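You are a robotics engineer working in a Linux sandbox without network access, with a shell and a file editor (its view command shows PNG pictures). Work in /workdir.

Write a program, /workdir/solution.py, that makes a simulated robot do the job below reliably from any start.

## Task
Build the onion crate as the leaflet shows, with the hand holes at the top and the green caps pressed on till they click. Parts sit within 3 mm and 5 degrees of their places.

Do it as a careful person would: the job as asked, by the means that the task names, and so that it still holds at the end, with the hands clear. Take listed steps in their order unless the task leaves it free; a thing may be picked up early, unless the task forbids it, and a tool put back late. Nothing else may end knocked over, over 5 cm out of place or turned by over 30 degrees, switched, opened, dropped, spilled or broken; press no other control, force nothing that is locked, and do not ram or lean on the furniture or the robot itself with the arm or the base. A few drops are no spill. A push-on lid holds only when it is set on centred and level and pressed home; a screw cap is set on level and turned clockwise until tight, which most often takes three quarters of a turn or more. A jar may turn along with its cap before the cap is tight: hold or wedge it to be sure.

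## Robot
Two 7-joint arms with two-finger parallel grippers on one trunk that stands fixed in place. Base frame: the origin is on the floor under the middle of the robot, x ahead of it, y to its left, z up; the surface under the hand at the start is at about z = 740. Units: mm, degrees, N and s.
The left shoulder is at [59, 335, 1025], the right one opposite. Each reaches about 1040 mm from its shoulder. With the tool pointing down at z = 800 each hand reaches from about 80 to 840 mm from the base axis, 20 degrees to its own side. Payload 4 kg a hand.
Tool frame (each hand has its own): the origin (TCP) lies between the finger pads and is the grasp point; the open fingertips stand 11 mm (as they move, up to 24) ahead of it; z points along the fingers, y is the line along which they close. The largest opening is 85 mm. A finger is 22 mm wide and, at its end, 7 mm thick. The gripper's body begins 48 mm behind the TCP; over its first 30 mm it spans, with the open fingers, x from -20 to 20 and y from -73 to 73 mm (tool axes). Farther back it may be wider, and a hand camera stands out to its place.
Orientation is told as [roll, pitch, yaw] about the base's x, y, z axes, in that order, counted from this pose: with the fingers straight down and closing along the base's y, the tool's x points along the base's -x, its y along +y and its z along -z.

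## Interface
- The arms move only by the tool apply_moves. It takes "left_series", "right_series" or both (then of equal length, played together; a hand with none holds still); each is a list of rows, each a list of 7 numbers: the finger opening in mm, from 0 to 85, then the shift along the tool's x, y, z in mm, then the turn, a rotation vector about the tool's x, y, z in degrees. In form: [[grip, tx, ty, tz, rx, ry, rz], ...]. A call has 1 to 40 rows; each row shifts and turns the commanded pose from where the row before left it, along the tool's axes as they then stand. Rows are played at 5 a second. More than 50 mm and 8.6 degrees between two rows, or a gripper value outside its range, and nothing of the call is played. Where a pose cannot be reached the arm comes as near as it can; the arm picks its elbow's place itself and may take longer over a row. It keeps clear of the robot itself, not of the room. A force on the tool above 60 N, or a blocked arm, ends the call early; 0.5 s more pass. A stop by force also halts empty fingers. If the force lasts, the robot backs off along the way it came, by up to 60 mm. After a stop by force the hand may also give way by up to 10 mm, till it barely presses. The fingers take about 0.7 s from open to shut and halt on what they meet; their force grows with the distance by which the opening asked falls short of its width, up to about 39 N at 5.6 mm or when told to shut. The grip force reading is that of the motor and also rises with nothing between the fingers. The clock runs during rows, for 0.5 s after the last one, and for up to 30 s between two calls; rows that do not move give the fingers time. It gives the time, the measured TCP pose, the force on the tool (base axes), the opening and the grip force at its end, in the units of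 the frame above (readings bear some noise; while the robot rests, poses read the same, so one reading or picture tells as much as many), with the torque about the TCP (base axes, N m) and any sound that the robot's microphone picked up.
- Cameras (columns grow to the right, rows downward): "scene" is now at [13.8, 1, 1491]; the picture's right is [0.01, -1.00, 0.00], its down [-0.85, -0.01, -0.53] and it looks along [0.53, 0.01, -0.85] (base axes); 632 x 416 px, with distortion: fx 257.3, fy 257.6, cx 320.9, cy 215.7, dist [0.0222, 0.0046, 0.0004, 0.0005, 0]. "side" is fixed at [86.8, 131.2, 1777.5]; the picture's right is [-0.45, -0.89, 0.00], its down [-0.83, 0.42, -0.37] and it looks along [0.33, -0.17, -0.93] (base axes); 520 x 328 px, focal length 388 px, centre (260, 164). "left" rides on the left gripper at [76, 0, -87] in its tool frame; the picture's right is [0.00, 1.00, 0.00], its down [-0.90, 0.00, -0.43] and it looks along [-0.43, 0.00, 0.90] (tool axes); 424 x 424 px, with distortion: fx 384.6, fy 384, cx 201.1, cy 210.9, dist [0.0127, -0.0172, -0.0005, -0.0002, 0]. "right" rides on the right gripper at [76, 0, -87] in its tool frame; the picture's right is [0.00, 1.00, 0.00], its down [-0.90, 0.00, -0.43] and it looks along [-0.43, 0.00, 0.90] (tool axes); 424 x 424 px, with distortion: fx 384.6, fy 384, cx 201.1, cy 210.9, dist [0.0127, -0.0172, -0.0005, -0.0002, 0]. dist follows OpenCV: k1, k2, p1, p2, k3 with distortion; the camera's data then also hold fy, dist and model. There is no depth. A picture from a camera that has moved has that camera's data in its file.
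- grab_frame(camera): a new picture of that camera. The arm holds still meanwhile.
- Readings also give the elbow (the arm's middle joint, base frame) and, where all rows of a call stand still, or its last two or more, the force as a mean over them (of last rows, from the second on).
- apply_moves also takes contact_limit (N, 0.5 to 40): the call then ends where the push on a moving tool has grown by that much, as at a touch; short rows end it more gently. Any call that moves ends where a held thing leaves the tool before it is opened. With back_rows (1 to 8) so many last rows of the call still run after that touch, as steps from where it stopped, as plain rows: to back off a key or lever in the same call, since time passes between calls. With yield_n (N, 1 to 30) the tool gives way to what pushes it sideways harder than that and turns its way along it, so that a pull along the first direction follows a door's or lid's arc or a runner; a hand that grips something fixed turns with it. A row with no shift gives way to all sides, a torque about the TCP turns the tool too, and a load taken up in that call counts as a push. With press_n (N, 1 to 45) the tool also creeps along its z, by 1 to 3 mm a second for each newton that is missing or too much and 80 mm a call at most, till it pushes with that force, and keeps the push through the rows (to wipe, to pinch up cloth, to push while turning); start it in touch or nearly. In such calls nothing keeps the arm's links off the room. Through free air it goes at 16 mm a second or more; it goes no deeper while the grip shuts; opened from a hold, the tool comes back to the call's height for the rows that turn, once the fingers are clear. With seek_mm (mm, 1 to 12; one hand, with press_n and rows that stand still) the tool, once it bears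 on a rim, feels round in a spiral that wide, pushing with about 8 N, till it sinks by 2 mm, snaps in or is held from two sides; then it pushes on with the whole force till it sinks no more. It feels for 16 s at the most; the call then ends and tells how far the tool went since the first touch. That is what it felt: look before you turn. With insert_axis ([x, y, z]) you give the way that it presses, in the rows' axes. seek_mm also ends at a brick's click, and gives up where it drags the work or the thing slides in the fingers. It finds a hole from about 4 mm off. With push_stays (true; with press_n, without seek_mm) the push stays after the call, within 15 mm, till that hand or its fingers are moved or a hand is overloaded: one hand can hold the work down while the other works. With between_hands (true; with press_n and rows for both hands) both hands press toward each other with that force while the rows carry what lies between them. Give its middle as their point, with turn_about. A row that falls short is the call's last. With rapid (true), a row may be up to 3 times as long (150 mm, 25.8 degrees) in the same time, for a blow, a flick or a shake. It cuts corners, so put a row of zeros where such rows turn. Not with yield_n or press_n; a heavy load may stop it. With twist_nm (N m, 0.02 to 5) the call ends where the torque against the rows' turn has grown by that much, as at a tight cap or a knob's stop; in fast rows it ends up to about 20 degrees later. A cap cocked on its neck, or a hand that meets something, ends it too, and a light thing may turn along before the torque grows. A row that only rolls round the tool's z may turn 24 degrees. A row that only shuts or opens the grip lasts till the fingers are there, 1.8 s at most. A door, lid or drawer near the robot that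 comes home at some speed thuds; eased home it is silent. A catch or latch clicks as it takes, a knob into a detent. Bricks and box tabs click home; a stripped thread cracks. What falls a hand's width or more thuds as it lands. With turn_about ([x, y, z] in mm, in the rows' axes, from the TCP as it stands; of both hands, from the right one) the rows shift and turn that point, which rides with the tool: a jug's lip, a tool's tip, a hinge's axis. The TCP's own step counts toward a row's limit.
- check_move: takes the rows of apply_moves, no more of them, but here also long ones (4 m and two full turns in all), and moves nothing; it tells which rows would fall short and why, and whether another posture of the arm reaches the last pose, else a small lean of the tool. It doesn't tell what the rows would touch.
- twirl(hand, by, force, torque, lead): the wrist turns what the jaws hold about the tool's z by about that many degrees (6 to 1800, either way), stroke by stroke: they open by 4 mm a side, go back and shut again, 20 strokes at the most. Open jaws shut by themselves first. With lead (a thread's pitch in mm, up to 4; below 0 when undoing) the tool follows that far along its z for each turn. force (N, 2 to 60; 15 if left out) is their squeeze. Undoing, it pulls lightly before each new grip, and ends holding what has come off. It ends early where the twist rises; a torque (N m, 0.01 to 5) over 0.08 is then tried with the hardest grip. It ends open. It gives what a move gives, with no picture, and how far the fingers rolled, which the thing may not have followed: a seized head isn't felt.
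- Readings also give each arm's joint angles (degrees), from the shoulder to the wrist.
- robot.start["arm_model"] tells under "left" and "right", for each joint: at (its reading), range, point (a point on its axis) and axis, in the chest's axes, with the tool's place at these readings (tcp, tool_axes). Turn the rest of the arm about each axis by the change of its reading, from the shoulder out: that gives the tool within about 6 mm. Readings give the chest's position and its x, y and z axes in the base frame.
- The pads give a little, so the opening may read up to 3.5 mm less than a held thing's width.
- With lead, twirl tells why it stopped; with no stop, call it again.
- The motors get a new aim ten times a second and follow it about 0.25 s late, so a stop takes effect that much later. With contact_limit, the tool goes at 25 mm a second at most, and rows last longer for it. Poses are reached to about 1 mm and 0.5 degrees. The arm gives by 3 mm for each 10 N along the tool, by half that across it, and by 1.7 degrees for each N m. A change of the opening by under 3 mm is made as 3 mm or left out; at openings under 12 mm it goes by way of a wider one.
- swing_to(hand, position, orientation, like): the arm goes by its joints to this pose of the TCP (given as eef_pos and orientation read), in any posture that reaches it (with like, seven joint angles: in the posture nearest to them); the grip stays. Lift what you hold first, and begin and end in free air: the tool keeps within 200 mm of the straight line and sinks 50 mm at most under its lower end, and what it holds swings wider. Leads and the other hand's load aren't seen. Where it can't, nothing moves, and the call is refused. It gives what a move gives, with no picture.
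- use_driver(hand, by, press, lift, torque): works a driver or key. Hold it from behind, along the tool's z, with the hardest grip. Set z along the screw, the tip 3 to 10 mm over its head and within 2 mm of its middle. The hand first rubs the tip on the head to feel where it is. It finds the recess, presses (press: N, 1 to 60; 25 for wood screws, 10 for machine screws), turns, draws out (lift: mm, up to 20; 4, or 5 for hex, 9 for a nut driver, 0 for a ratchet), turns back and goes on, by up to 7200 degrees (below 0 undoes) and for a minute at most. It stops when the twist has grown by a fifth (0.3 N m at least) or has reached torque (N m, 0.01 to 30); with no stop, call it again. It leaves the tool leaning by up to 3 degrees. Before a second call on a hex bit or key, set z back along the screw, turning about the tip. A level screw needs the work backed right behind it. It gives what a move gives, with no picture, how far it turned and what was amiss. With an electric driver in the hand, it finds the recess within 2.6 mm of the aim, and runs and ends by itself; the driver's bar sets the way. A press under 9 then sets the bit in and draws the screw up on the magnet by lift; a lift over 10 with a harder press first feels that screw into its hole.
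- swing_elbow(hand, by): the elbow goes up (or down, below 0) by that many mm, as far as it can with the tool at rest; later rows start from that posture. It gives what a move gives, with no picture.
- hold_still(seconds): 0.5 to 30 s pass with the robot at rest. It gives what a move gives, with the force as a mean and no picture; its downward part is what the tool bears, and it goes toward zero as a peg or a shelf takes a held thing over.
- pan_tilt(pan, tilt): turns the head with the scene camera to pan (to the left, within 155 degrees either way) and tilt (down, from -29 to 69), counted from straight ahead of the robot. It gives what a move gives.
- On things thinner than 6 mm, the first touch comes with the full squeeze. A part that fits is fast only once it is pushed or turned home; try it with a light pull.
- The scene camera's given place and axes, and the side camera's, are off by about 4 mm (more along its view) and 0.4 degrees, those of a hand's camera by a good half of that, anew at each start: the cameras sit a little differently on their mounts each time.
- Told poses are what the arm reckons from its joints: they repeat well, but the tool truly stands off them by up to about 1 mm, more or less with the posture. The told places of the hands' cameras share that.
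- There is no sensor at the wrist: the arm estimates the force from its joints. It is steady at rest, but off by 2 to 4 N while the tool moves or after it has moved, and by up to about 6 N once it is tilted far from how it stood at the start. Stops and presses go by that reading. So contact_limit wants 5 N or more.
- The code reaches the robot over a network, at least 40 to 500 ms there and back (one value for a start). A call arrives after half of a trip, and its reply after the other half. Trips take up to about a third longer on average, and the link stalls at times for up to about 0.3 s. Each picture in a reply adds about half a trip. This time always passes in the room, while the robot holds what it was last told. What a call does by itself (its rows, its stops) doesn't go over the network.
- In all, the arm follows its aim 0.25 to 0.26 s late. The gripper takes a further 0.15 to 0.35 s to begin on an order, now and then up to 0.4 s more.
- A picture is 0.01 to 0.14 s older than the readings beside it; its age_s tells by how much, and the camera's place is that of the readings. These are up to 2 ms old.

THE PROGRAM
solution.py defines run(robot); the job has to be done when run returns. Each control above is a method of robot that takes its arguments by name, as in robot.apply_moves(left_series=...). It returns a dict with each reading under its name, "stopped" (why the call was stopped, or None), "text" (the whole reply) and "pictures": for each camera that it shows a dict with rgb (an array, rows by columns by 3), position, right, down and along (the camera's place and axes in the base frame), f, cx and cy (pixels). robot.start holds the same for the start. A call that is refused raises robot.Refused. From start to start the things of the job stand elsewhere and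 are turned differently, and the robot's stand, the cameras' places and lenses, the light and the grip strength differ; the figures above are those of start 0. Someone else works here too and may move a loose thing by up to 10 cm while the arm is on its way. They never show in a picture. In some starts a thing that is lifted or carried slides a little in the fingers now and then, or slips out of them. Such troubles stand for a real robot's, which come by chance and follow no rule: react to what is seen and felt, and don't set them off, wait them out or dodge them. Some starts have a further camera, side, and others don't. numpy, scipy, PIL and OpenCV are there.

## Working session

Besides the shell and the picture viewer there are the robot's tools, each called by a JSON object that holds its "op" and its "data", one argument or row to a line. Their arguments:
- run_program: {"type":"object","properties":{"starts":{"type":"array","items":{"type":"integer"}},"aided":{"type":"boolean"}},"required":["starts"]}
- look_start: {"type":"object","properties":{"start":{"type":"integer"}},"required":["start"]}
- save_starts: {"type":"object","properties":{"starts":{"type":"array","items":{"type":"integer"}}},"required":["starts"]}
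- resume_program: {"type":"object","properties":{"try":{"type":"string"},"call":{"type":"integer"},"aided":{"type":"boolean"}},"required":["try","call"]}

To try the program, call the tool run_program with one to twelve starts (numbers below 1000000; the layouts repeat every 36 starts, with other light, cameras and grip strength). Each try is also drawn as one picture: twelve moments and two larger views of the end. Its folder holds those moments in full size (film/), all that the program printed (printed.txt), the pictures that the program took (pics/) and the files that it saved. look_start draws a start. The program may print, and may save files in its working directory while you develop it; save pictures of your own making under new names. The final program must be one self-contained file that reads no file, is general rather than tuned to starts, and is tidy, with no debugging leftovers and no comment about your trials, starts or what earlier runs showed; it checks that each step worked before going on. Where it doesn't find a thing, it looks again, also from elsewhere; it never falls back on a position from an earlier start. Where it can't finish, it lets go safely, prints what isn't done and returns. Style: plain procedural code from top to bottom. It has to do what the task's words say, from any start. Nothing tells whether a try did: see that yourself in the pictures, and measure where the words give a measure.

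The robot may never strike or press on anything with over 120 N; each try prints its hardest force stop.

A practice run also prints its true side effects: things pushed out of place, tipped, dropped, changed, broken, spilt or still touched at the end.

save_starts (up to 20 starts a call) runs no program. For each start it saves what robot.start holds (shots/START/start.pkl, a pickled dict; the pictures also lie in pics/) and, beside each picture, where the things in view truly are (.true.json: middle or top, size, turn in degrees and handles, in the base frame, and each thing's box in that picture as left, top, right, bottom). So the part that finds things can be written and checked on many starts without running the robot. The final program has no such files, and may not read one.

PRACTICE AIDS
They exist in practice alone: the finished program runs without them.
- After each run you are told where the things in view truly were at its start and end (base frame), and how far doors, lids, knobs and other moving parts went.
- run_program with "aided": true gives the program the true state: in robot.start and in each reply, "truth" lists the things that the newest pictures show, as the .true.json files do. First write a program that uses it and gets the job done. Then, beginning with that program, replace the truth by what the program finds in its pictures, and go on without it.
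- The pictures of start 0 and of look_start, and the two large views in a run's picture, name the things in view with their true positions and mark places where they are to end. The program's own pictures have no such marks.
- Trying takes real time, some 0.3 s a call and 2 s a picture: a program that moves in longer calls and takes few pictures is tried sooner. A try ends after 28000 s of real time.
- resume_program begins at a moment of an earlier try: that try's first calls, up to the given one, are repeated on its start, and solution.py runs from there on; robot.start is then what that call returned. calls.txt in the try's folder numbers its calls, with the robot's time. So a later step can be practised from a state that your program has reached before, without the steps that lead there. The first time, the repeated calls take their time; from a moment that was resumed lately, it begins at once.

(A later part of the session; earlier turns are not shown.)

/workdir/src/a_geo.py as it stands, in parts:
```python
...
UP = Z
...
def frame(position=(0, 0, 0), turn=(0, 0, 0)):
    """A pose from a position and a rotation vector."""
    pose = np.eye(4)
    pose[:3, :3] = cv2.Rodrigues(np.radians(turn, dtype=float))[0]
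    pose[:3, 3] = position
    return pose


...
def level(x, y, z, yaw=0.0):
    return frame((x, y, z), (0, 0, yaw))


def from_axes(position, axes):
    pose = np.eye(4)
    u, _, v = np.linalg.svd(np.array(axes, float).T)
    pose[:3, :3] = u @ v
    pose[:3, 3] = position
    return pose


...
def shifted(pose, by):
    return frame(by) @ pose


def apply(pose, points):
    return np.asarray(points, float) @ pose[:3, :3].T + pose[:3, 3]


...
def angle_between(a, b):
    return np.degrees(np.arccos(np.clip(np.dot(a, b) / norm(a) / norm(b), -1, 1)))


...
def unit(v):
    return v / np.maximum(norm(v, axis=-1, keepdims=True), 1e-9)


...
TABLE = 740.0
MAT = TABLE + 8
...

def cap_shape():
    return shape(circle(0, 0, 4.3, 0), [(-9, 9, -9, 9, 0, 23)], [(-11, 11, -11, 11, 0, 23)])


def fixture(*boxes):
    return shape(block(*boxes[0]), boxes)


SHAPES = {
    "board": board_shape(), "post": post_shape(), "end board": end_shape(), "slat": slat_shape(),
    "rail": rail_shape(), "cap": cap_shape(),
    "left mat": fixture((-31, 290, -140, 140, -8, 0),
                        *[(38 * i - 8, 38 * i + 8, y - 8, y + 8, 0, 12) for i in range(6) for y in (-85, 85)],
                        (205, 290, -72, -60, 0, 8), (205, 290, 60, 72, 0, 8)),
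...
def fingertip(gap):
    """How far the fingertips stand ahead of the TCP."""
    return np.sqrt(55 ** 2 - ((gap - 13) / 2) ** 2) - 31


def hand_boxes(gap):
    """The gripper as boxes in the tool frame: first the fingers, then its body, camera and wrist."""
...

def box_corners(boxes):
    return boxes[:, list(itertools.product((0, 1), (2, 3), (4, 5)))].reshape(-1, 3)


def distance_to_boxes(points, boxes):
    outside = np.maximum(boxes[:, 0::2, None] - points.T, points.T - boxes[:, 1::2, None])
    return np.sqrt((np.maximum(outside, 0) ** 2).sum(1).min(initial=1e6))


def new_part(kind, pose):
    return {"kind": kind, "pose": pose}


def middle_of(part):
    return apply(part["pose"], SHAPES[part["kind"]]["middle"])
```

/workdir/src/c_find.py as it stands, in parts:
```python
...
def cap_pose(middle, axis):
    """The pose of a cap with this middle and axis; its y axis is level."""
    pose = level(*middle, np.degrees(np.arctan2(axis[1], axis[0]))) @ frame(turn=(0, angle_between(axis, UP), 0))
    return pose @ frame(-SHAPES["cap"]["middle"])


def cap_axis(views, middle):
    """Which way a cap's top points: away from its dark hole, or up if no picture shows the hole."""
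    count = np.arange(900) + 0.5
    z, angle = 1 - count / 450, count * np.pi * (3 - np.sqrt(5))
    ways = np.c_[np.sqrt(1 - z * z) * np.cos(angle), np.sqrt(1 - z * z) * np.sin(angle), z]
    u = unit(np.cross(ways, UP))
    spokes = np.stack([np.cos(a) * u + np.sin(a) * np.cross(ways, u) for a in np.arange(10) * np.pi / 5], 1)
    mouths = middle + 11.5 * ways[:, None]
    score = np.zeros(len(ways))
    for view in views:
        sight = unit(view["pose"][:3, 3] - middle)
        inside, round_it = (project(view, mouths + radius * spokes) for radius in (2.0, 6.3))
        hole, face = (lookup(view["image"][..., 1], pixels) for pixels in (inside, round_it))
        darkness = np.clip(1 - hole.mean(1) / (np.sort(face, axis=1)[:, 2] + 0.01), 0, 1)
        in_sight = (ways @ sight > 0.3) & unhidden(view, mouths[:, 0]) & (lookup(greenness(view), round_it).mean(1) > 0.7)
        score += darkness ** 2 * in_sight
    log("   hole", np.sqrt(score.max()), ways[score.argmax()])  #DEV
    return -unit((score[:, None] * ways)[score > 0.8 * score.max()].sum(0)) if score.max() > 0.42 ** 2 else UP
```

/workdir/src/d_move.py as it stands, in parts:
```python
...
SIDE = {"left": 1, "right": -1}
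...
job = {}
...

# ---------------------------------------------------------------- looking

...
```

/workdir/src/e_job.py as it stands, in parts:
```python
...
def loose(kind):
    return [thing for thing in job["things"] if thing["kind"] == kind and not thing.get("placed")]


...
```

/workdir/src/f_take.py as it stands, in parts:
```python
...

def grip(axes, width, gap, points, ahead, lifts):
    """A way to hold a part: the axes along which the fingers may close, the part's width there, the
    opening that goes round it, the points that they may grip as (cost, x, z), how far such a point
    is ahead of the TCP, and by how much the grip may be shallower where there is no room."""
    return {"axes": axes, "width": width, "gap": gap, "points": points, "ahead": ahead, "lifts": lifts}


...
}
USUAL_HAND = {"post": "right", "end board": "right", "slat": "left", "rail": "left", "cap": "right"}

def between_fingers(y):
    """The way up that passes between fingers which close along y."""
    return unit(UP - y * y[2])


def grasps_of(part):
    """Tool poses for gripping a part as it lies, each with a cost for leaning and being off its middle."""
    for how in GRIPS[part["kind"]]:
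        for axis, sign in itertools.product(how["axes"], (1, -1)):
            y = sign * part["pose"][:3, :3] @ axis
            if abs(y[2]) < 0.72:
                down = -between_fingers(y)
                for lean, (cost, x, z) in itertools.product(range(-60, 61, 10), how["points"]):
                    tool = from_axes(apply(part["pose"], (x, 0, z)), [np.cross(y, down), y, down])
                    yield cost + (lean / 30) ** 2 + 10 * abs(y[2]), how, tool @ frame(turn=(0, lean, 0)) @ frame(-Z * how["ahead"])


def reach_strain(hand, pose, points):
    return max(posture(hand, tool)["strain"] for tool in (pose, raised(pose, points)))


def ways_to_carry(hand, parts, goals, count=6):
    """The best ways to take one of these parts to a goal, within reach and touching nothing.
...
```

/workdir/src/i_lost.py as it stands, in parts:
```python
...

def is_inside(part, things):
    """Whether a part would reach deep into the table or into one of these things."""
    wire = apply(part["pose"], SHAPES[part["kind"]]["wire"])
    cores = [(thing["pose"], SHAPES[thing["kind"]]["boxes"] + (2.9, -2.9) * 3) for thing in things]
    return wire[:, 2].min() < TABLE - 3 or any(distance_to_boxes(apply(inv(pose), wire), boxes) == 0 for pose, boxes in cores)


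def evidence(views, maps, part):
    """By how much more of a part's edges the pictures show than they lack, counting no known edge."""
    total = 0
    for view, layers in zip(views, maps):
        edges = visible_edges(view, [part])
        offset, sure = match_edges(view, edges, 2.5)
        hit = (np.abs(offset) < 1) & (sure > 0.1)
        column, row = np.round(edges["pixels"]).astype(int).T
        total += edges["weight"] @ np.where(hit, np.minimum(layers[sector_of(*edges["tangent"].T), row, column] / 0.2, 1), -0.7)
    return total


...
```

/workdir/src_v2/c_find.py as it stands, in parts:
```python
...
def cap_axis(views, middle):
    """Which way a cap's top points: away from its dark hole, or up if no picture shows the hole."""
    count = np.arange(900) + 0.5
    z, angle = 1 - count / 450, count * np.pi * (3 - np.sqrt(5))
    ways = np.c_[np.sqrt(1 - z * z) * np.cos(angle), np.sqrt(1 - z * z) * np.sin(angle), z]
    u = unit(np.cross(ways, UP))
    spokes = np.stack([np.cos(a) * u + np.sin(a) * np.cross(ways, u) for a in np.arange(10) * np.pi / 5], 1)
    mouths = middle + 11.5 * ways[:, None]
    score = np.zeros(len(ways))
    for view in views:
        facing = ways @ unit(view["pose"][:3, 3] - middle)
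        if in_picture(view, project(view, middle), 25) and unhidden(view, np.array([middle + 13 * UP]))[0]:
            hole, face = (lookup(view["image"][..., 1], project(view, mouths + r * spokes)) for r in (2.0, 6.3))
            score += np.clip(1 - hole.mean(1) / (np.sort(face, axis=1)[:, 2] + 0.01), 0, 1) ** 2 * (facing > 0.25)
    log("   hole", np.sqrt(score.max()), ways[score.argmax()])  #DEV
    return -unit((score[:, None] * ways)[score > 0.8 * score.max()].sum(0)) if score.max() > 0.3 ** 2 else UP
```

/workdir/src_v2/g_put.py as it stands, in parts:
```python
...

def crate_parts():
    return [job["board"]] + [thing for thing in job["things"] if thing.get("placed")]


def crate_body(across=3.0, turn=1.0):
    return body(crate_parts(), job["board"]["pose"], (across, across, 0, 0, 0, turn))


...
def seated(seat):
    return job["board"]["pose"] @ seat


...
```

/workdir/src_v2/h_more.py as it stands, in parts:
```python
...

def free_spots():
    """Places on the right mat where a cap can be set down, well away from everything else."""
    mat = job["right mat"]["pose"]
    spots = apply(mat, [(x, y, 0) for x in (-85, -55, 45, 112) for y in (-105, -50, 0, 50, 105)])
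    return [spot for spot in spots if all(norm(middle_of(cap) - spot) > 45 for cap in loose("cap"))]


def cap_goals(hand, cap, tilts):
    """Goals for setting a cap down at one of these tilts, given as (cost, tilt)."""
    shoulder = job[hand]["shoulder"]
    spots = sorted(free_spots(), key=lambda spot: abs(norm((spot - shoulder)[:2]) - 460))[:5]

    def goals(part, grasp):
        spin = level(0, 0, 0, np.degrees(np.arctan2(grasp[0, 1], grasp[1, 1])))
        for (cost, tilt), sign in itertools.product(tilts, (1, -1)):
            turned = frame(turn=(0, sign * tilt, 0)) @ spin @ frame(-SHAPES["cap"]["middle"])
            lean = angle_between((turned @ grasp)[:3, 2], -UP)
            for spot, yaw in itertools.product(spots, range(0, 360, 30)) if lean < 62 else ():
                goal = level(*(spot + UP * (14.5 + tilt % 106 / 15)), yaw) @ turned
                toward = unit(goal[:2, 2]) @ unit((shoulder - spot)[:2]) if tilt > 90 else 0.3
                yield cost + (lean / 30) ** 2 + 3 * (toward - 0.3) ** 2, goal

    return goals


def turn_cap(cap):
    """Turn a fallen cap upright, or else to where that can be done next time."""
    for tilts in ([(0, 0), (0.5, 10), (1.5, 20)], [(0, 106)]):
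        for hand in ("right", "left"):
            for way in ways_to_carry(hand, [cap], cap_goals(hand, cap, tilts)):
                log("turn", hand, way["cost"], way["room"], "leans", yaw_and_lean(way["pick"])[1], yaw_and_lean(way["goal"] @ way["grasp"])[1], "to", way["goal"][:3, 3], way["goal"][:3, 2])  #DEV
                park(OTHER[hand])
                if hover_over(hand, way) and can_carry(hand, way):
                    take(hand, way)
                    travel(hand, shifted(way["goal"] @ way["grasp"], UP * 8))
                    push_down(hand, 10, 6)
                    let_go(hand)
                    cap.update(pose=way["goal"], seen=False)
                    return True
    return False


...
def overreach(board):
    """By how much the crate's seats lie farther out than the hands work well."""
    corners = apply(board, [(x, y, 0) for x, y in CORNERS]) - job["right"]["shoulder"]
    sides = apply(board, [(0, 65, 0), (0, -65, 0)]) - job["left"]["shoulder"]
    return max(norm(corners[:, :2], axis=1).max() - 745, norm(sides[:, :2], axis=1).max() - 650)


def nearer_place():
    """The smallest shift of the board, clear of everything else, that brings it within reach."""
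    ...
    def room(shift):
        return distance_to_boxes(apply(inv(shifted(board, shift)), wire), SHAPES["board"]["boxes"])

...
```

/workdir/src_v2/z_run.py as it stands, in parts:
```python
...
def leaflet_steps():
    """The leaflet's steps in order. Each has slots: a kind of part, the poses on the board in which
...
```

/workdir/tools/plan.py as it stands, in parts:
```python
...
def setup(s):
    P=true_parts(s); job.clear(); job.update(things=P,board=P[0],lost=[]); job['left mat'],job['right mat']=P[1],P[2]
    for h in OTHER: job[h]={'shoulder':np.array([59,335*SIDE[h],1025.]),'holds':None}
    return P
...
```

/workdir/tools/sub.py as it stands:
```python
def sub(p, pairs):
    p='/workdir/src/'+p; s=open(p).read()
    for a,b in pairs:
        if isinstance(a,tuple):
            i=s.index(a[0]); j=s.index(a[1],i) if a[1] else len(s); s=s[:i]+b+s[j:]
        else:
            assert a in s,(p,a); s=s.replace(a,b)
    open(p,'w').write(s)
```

```bash
cd /workdir; python3 - <<'E'
exec(open('tools/sub.py').read())
sub('c_find.py',[('0.42 ** 2','0.3 ** 2')])
sub('a_geo.py',[('''def cap_shape():''','''def cap_shape():'''),
('''def box_corners(boxes):''','''SHAPES["hand"] = fixture(*hand_boxes(42))


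def box_corners(boxes):''')])
sub('f_take.py',[
(('def grip(axes','USUAL_HAND'),'''def grip(axes, width, gap, points, depth, lifts):
    """A way to hold a part: the axes along which the fingers may close, the part's width there, the
    opening that goes round it, the points that they may grip as (cost, x, z), how far the fingertips
    go past such a point, and by how much the grip may be shallower where there is no room."""
    return {"axes": axes, "width": width, "gap": gap, "points": points, "depth": depth, "lifts": lifts}


def either_side(z, *alongs):
    return [((x / 45) ** 2, x, z) for x in sorted({sign * along for along in alongs for sign in (1, -1)})]


GRIPS = {
    "post": [grip([X, Y], 24, 42, [(0, 0, 82), (1.5, 0, 55), (2, 0, 25)], 19.5, (0, 6, 12, 18))],
    "end board": [grip([Y], 7, 26, either_side(78, 0, 12, 24, 36, 46), 20, (0, 8, 16, 24)),
                  grip([Z], 66, 73, either_side(33, 0, 8), 2.2, (0, 1, 2)),
                  grip([Z], 16, 23, either_side(94, 0, 8), 2.2, (0, 1, 2))],
    "slat": [grip([Y], 7, 18, either_side(16, 0, 15, 30, 50), 12, (0, 4, 8, 12)),
             grip([Z], 27, 37, either_side(17, 0, 25, 52), 2.2, (0, 1, 2))],
    "rail": [grip([Y], 26, 34, either_side(5, 0, 20, 50, 75), 9, (0, 2, 4, 6, 8)),
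             grip([Z], 10, 24, either_side(5, 0, 40, 75), 11, (0, 4, 8))],
    "cap": [grip([level(0, 0, 0, a)[:3, 0] for a in range(0, 180, 30)], 24, 36, [(0, 0, 11.5)], 8, (0, 2, 4)),
            grip([Z], 23, 36, [(2, 0, 11.5)], 8, (0, 2, 4))],
}
'''),
(('def grasps_of','def reach_strain'),'''def grasps_of(part):
    """Tool poses for gripping a part as it lies, each with a cost for leaning and being off its middle.
    A leaning finger's corner goes no deeper than an upright finger's tip."""
    for how in GRIPS[part["kind"]]:
        for axis, sign in itertools.product(how["axes"], (1, -1)):
            y = sign * part["pose"][:3, :3] @ axis
            up = between_fingers(y)
            for lean, (cost, x, z) in itertools.product(range(-60, 61, 10) if abs(y[2]) < 0.72 else (), how["points"]):
                corner = how["depth"] * np.cos(np.radians(lean)) + 11 * np.sin(np.radians(abs(lean)))
                point = apply(part["pose"], (x, 0, z)) + up * max(corner - max(how["depth"], 10 * (how["depth"] > 5)), 0)
                tool = from_axes(point, [np.cross(up, y), y, -up]) @ frame(turn=(0, lean, 0))
                yield cost + (lean / 30) ** 2 + 10 * abs(y[2]), how, tool @ frame(Z * (how["depth"] - fingertip(how["width"])))


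'''),
])
sub('h_more.py',[
(('def free_spots','def turn_cap'),'''def free_spots(hand):
    """Level places on the hand's mat where a cap can be set down, the roomiest and handiest first."""
    xs = (-95, -55, 46, 112) if hand == "right" else (0, 60, 120, 180)
    spots = apply(job[hand + " mat"]["pose"], [(x, y, 0) for x in xs for y in range(-100, 101, 50)])
    near = np.vstack([apply(thing["pose"], SHAPES[thing["kind"]]["wire"]) for thing in crate_parts()])

    def cost(spot):
        crowded = sum(norm(middle_of(cap) - spot) < 55 for cap in loose("cap"))
        handy = abs(norm((spot - job[hand]["shoulder"])[:2]) - 440)
        return 500 * crowded + handy + max(170 - norm((near - spot)[:, :2], axis=1).min(), 0)

    flat = [spot for spot in spots if not is_inside(new_part("cap", frame(spot + UP)), [job[hand + " mat"]], -8)]
    return sorted(flat, key=cost)


def cap_goals(hand, tilts):
    """Goals for setting a cap down at one of these tilts, given as (cost, tilt)."""
    spots = free_spots(hand)[:3]

    def goals(part, grasp):
        spin = level(0, 0, 0, np.degrees(np.arctan2(grasp[0, 1], grasp[1, 1] + 1e-6)))
        for (cost, tilt), sign in itertools.product(tilts, (1, -1)):
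            turned = frame(turn=(0, sign * tilt, 0)) @ spin @ frame(-SHAPES["cap"]["middle"])
            lean = angle_between((turned @ grasp)[:3, 2], -UP)
            height = max(13, 2 - apply(turned @ grasp, box_corners(hand_boxes(24))[:8])[:, 2].min())
            for spot, yaw in itertools.product(spots, range(0, 360, 30)) if lean < 62 and height < 19 else ():
                goal = level(*(spot + UP * height), yaw) @ turned
                inwards = 1 - SIDE[hand] * unit(goal[:2, 2])[1] if tilt > 90 else 0
                yield cost + (lean / 30) ** 2 + 6 * inwards + (height - 13) / 5, goal

    return goals


'''),
('cap_goals(hand, cap, tilts)','cap_goals(hand, tilts)'),
])
sub('i_lost.py',[(('def is_inside','def evidence'),'')])
sub('d_move.py',[('''# ---------------------------------------------------------------- looking''','''def is_inside(part, things, depth):
    """Whether a part reaches deeper than this into one of these things, above the mats."""
    wire = apply(part["pose"], SHAPES[part["kind"]]["wire"])
    wire = wire[wire[:, 2] > MAT - depth]
    return any(distance_to_boxes(apply(inv(thing["pose"]), wire), SHAPES[thing["kind"]]["boxes"] + (depth, -depth) * 3) == 0
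               for thing in things)


# ---------------------------------------------------------------- looking''')])
sub('g_put.py',[(('def crate_parts','def crate_body'),'')])
E
cat > tools/t_turn.py <<'E'
__name__='x'
exec(open('/workdir/tools/plan.py').read())
rng=np.random.default_rng(int(sys.argv[1]))
def built(s):
    P=setup(s); del P[3:]
    if overreach(job['board']['pose'])>25: job['board']['pose']=shifted(job['board']['pose'],nearer_place())
    for step in leaflet_steps()[:-1]:
        for slot in step: P.append(dict(new_part(slot['kind'],seated(slot['seats'][0])),placed=True))
    return P
for n in range(int(sys.argv[2])):
    s=rng.integers(36); P=built(s)
    while True:
        p=np.array([rng.uniform(280,680),rng.uniform(-450,350),0]); 
        on=[m for m in P[1:3] if distance_to_boxes(apply(inv(m['pose']),[p+UP*MAT]),SHAPES[m['kind']]['boxes'][:1])<0.1]
        p[2]=(MAT if on else TABLE)+11.8; tilt=rng.choice([84,106,112,135,180]); a=rng.uniform(0,360)
        cap=new_part('cap',cap_pose(p,(level(0,0,0,a)@frame(turn=(0,tilt,0)))[:3,2]))
        q=apply(inv(P[0]['pose']),p)
        if not(abs(q[0])<134 and abs(q[1])<94) and not is_inside(dict(cap,pose=shifted(cap['pose'],UP)),P[1:3],0): break
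    P.append(cap); o=f'{s} {p} gap {max(abs(q[0])-122,abs(q[1])-82):.0f} tilt {tilt} az {a:.0f}:'; t=time.time()
    for k in range(4):
        W=None
        for tilts in ([(0, 0), (0.5, 10), (1.5, 20)], [(0, 106)]):
            for hand in ('right','left'):
                W=W or [dict(w,hand=hand,tilts=tilts) for w in ways_to_carry(hand,[cap],cap_goals(hand,tilts),1)]
        if not W: o+=' NONE'; break
        w=W[0]; o+=' %s %d>%d c%.1f t%d h%.0f;'%(w['hand'][0],angle_between(w['pick'][:3,2],-UP),angle_between((w['goal']@w['grasp'])[:3,2],-UP),w['cost'],angle_between(w['goal'][:3,2],UP),apply(w['goal'],(0,0,11.5))[2]-MAT)
        if len(w['tilts'])==3: break
        m=apply(w['goal'],(0,0,11.5))+rng.normal(0,5,3); m[2]=MAT+11.8
        az=np.degrees(np.arctan2(w['goal'][1,2],w['goal'][0,2]))+rng.normal(0,10)
        cap['pose']=cap_pose(m,(level(0,0,0,az)@frame(turn=(0,rng.uniform(104,113),0)))[:3,2])
    print(o,'%.0fs'%(time.time()-t),flush=True)
E
timeout 500 python3 tools/t_turn.py 0 25
```

```text
30 [ 387.91 -417.22  751.8 ] gap 446 tilt 135 az 6: r 29>0 c1.5 t106 h13; NONE 17s
20 [ 606.34 -447.81  759.8 ] gap 331 tilt 180 az 309: r 40>34 c3.6 t106 h14; r 50>38 c6.8 t19 h15; 2s
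2 [ 449.07 -427.34  759.8 ] gap 295 tilt 106 az 45: r 39>45 c6.7 t19 h15; 0s
0 [678.88 334.67 751.8 ] gap 183 tilt 106 az 234: r 39>45 c8.4 t19 h15; 1s
24 [ 555.38 -138.86  759.8 ] gap 90 tilt 180 az 260: r 29>44 c3.8 t106 h15; r 50>42 c7.3 t19 h15; 2s
4 [423.12   7.22 751.8 ] gap 18 tilt 106 az 214: NONE 16s
11 [ 415.16 -136.7   751.8 ] gap 145 tilt 106 az 82: r 15>15 c5.9 t106 h15; r 16>15 c6.0 t106 h15; r 39>48 c6.6 t19 h15; 16s
32 [ 598.53 -265.49  751.8 ] gap 178 tilt 135 az 146: r 19>48 c5.0 t106 h14; r 50>40 c8.5 t19 h15; 4s
1 [359.81 303.69 759.8 ] gap 149 tilt 84 az 38: l 39>34 c4.1 t9 h14; 1s
13 [531.64 291.72 759.8 ] gap 94 tilt 112 az 344: NONE 11s
15 [659.58 -81.96 751.8 ] gap 43 tilt 135 az 273: NONE 9s
14 [491.72 178.63 751.8 ] gap 109 tilt 112 az 149: NONE 12s
10 [564.46 295.65 759.8 ] gap 185 tilt 135 az 41: r 29>58 c16.3 t106 h13; r 29>61 c8.4 t19 h16; 2s
2 [600.75 288.82 759.8 ] gap 177 tilt 112 az 96: l 50>42 c7.0 t19 h15; 1s
15 [457.1  294.81 759.8 ] gap 193 tilt 112 az 15: l 40>52 c7.7 t19 h16; 0s
29 [ 525.75 -427.31  751.8 ] gap 340 tilt 135 az 259: r 9>18 c3.8 t106 h13; r 29>28 c3.1 t106 h13; NONE 19s
5 [ 370.35 -350.36  759.8 ] gap 289 tilt 135 az 211: r 0>28 c2.3 t106 h14; r 49>37 c6.7 t19 h15; 3s
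10 [ 338.19 -124.79  751.8 ] gap 127 tilt 84 az 16: r 29>34 c5.9 t19 h14; 2s
32 [ 609.08 -117.69  751.8 ] gap 32 tilt 180 az 4: r 39>34 c3.6 t106 h14; r 50>40 c7.4 t19 h15; 3s
29 [ 657.52 -348.55  751.8 ] gap 278 tilt 84 az 21: NONE 5s
31 [ 590.28 -202.91  751.8 ] gap 87 tilt 112 az 97: r 0>5 c0.3 t106 h13; NONE 16s
26 [353.08 254.08 751.8 ] gap 143 tilt 106 az 292: r 15>15 c5.9 t106 h15; r 49>41 c7.3 t19 h15; 10s
35 [336.5   86.05 751.8 ] gap 99 tilt 106 az 257: l 39>46 c6.4 t19 h15; 3s
29 [315.57 335.55 751.8 ] gap 199 tilt 112 az 206: r 50>41 c7.2 t19 h15; 1s
16 [589.06 332.61 759.8 ] gap 282 tilt 84 az 212: l 11>18 c4.0 t106 h13; l 39>49 c6.8 t19 h16; 14s
```

```bash
cd /workdir; ls; wc -l src/*.py; cat tools/build.sh; cat src/a_geo.py
```

```text
__pycache__
pics
runs
shots
solution.py
src
src_v1
src_v2
start0
tools
view
  250 src/a_geo.py
  287 src/b_vis.py
  119 src/c_find.py
  304 src/d_move.py
   37 src/dev.py
  108 src/e_job.py
  189 src/f_take.py
  209 src/g_put.py
  123 src/h_more.py
  104 src/i_lost.py
   96 src/z_run.py
 1826 total
#!/bin/bash
# build.sh [final]
cd /workdir
if [ "$1" = final ]; then cat src/[a-z]_*.py | grep -v '#DEV' > solution.py; else cat src/[a-z]_*.py src/dev.py $2 > solution.py; fi
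python3 -m py_compile solution.py && wc -l solution.py
"""Build the onion crate: posts, end boards, slats, top rails and caps, in the leaflet's order.

Every part is located by fitting its known edges to the camera pictures. One hand carries a part
while the other watches it, so that the part's seat in the fingers is measured just before it is
put in. Poses are 4 x 4 matrices in the base frame; units are mm, degrees and N.
"""
import itertools

import cv2
import numpy as np
from numpy.linalg import inv, norm
from scipy.spatial import cKDTree
from scipy.spatial.transform import Rotation

# ---------------------------------------------------------------- poses

X, Y, Z = np.eye(3)
UP = Z
FINGERS_DOWN = np.diag([-1.0, 1.0, -1.0])


def frame(position=(0, 0, 0), turn=(0, 0, 0)):
    """A pose from a position and a rotation vector."""
    pose = np.eye(4)
    pose[:3, :3] = cv2.Rodrigues(np.radians(turn, dtype=float))[0]
    pose[:3, 3] = position
    return pose


def frames(steps):
    """Many poses at once, each from a shift and a rotation vector."""
    poses = np.tile(np.eye(4), (len(steps), 1, 1))
    poses[:, :3, :3] = Rotation.from_rotvec(steps[:, 3:], degrees=True).as_matrix()
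    poses[:, :3, 3] = steps[:, :3]
    return poses


def level(x, y, z, yaw=0.0):
    return frame((x, y, z), (0, 0, yaw))


def from_axes(position, axes):
    pose = np.eye(4)
    u, _, v = np.linalg.svd(np.array(axes, float).T)
    pose[:3, :3] = u @ v
    pose[:3, 3] = position
    return pose


def step_of(pose):
    """The shift and the rotation vector of a pose, as six numbers."""
    return np.r_[pose[:3, 3], Rotation.from_matrix(pose[:3, :3]).as_rotvec(degrees=True)]


def stepped(pose, step):
    return pose @ frame(step[:3], step[3:])


def shifted(pose, by):
    return frame(by) @ pose


def apply(pose, points):
    return np.asarray(points, float) @ pose[:3, :3].T + pose[:3, 3]


def yaw_of(pose):
    return np.degrees(np.arctan2(pose[1, 0], pose[0, 0]))


def angle_between(a, b):
    return np.degrees(np.arccos(np.clip(np.dot(a, b) / norm(a) / norm(b), -1, 1)))


def wrap(angle):
    return (angle + 180) % 360 - 180


def unit(v):
    return v / np.maximum(norm(v, axis=-1, keepdims=True), 1e-9)


# ---------------------------------------------------------------- the parts and the hands

TABLE = 740.0
MAT = TABLE + 8
TENON = 15.7
POST_HEIGHT = 103.0
PIN_HEIGHT = 21.3
BEVEL = 0.15
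CORNERS = [(105, 65), (-105, 65), (-105, -65), (105, -65)]
CAP_PROFILE = [(8.3, 0.0), (11.2, 5.5), (12.0, 11.5), (10.8, 17.5), (6.3, 23.0)]


def loop(points):
    return list(zip(points, points[1:] + points[:1]))


def rectangle(x, y, half_x, half_y, z):
    return loop([(x + a * half_x, y + b * half_y, z) for a, b in ((-1, -1), (1, -1), (1, 1), (-1, 1))])


def circle(x, y, radius, z):
    return loop([(x + radius * np.cos(a), y + radius * np.sin(a), z) for a in np.arange(16) * np.pi / 8])


def prism(outline, axis, low, high, ridges):
    """The edges of an outline drawn out along an axis; ridges are its sharp corners."""
    near = [np.insert(np.array(p, float), axis, low + BEVEL) for p in outline]
    far = [np.insert(np.array(p, float), axis, high - BEVEL) for p in outline]
    return loop(near) + loop(far) + [(near[i], far[i]) for i in ridges]


def block(x0, x1, y0, y1, z0, z1):
    outline = [(x0 + BEVEL, y0 + BEVEL), (x1 - BEVEL, y0 + BEVEL), (x1 - BEVEL, y1 - BEVEL), (x0 + BEVEL, y1 - BEVEL)]
    return prism(outline, 2, z0, z1, range(4))


def along_edges(edges, spacing, trim):
    """Points along edges, with each one's direction and the number of its edge."""
    points, directions, numbers = [], [], []
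    for number, (a, b) in enumerate(np.array(edges, float)):
        length = norm(b - a)
        margin = min(trim, length / 2)
        steps = np.linspace(margin, length - margin, int((length - 2 * margin) / spacing) + 1)
        points.append(a + np.outer(steps, (b - a) / length))
        directions.append(np.tile((b - a) / length, (len(steps), 1)))
        numbers.append(np.full(len(steps), number))
    return np.vstack(points), np.vstack(directions), np.concatenate(numbers)


def shape(edges, boxes, bounds=None):
    """What is known of a kind of part: edges to look for, and boxes that hide or obstruct."""
    boxes = np.array(boxes, float)
    bounds = boxes if bounds is None else np.array(bounds, float)
    wire = along_edges(sum((block(*box) for box in bounds), []), 4.0, 0.0)[0]
    return {"edges": along_edges(edges, 2.0, 1.3), "boxes": boxes, "bounds": bounds, "wire": wire,
            "long edges": [edge for edge in np.array(edges, float) if norm(edge[1] - edge[0]) > 60],
            "middle": (wire.min(0) + wire.max(0)) / 2,
            "outline": np.array(list(itertools.product(*zip(wire.min(0), wire.max(0)))))}


def board_shape():
    box = (-122, 122, -82, 82, -18, 0)
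    sockets = sum((rectangle(x, y, 7.2, 7.2, 0) for x, y in CORNERS), [])
    return shape(block(*box) + sockets, [box])


def post_shape():
    """The origin is at the shoulder above the tenon; the grooves face +x and +y."""
    h, w, g = POST_HEIGHT, 12 - BEVEL, 3.85
    outline = [(-w, -w), (w, -w), (w, -g), (6, -g), (6, g), (w, g), (w, w), (g, w), (g, 6), (-g, 6), (-g, w), (-w, w)]
    tenon = (-7, 7, -7, 7, -TENON, 1)
    edges = prism(outline, 2, 0, h, (0, 1, 2, 5, 6, 7, 10, 11)) + block(*tenon)
    boxes = [(-12, 6, -12, 6, 0, h), (-12, 12, -12, -g, 0, h), (-12, -g, -12, 12, 0, h), (g, 12, g, 12, 0, h),
             tenon, (-3.6, 3.6, -3.6, 3.6, h - 1, h + PIN_HEIGHT)]
    return shape(edges, boxes, [(-12, 12, -12, 12, 0, h), tenon, (-4, 4, -4, 4, h, h + PIN_HEIGHT)])


def end_shape():
    x, top = 58.5 - BEVEL, 102 - BEVEL
    edges = prism([(-x, BEVEL), (x, BEVEL), (x, top), (-x, top)], 1, -3.5, 3.5, range(4))
    edges += [((-22, y, z), (22, y, z)) for y in (-3.35, 3.35) for z in (66, 86)]
    boxes = [(-58.5, 58.5, -3.5, 3.5, 0, 66), (-58.5, 58.5, -3.5, 3.5, 86, 102),
             (-58.5, -29, -3.5, 3.5, 0, 102), (29, 58.5, -3.5, 3.5, 0, 102)]
    return shape(edges, boxes, [(-58.5, 58.5, -3.5, 3.5, 0, 102)])


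def slat_shape():
    quarter = [(98.35, 15.0), (96.5, 16.85), (76.5, 16.85), (68.5, 13.35)]
    half = quarter + [(-x, z) for x, z in quarter[::-1]]
    outline = [(x, 17 + z) for x, z in half] + [(-x, 17 - z) for x, z in half]
    boxes = [(-98.5, 98.5, -3.5, 3.5, 3.5, 30.5), (-98, -75, -3.5, 3.5, 0, 34), (75, 98, -3.5, 3.5, 0, 34)]
    return shape(prism(outline, 1, -3.5, 3.5, (0, 7, 8, 15)), boxes, [(-98.5, 98.5, -3.5, 3.5, 0, 34)])


def rail_shape():
    box = (-120, 120, -13, 13, 0, 10)
    holes = sum((circle(x, 0, 4.35, z) for x in (-105, 105) for z in (0, 10)), [])
    return shape(block(*box) + holes, [box])


def cap_shape():
    return shape(circle(0, 0, 4.3, 0), [(-9, 9, -9, 9, 0, 23)], [(-11, 11, -11, 11, 0, 23)])


def fixture(*boxes):
    return shape(block(*boxes[0]), boxes)


SHAPES = {
    "board": board_shape(), "post": post_shape(), "end board": end_shape(), "slat": slat_shape(),
    "rail": rail_shape(), "cap": cap_shape(),
    "left mat": fixture((-31, 290, -140, 140, -8, 0),
                        *[(38 * i - 8, 38 * i + 8, y - 8, y + 8, 0, 12) for i in range(6) for y in (-85, 85)],
                        (205, 290, -72, -60, 0, 8), (205, 290, 60, 72, 0, 8)),
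    "right mat": fixture((-130, 190, -140, 140, -8, 0), (-20, 20, -116, 116, 0, 17),
                         (72, 88, -50, 50, 0, 10), (137, 153, -50, 50, 0, 10)),
    "leaflet": fixture((0, 4, -211, 211, 0, 302)),
}

# Where the parts lie ready, in the frame of their mat.
LAID_OUT = {
    "left mat": [("slat", level(38 * i, 0, 0, 90)) for i in range(6)]
    + [("rail", level(x, 0, 8, 90)) for x in (222, 270)],
    "right mat": [("post", level(0, y, 2 + TENON, -90)) for y in (96, 32, -32, -96)]
    + [("end board", level(x, 0, 0, 90)) for x in (80, 145)],
}

LEAFLET_LEAN = frame(turn=(0, 28, 0))
CAMERA_ON_TOOL = from_axes((75.7, 0, -86.55), [(0, 1, 0), (-0.9026, 0, -0.4305), (-0.4305, 0, 0.9026)])


def fingertip(gap):
    """How far the fingertips stand ahead of the TCP."""
    return np.sqrt(55 ** 2 - ((gap - 13) / 2) ** 2) - 31


def hand_boxes(gap):
    """The gripper as boxes in the tool frame: first the fingers, then its body, camera and wrist."""
    tip, y = fingertip(gap), gap / 2
    finger = [(-11, 11, y, y + 7, tip - 38, tip), (-11, 11, y, y + 14, tip - 38, tip - 4),
              (-14, 14, y + 10, y + 21, tip - 40, tip - 26), (-19, 19, y, y + 31, -48, tip - 37),
              (-19, 19, y, min(73, y + 43), -48, tip - 55)]
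    mirrored = [(x0, x1, -y1, -y0, z0, z1) for x0, x1, y0, y1, z0, z1 in finger]
    body = [(-20, 20, -73, 73, -95, -48), (-40, 40, -45, 45, -150, -78), (-57, -28, -25, 25, -128, -79),
            (40, 104, -22, 22, -125, -79), (-48, 75, -48, 48, -230, -145), (-50, 50, -50, 50, -360, -230)]
    return np.array(finger + mirrored + body, float)


SHAPES["hand"] = fixture(*hand_boxes(42))


def box_corners(boxes):
    return boxes[:, list(itertools.product((0, 1), (2, 3), (4, 5)))].reshape(-1, 3)


def distance_to_boxes(points, boxes):
    outside = np.maximum(boxes[:, 0::2, None] - points.T, points.T - boxes[:, 1::2, None])
    return np.sqrt((np.maximum(outside, 0) ** 2).sum(1).min(initial=1e6))


def new_part(kind, pose):
    return {"kind": kind, "pose": pose}


def middle_of(part):
    return apply(part["pose"], SHAPES[part["kind"]]["middle"])
```

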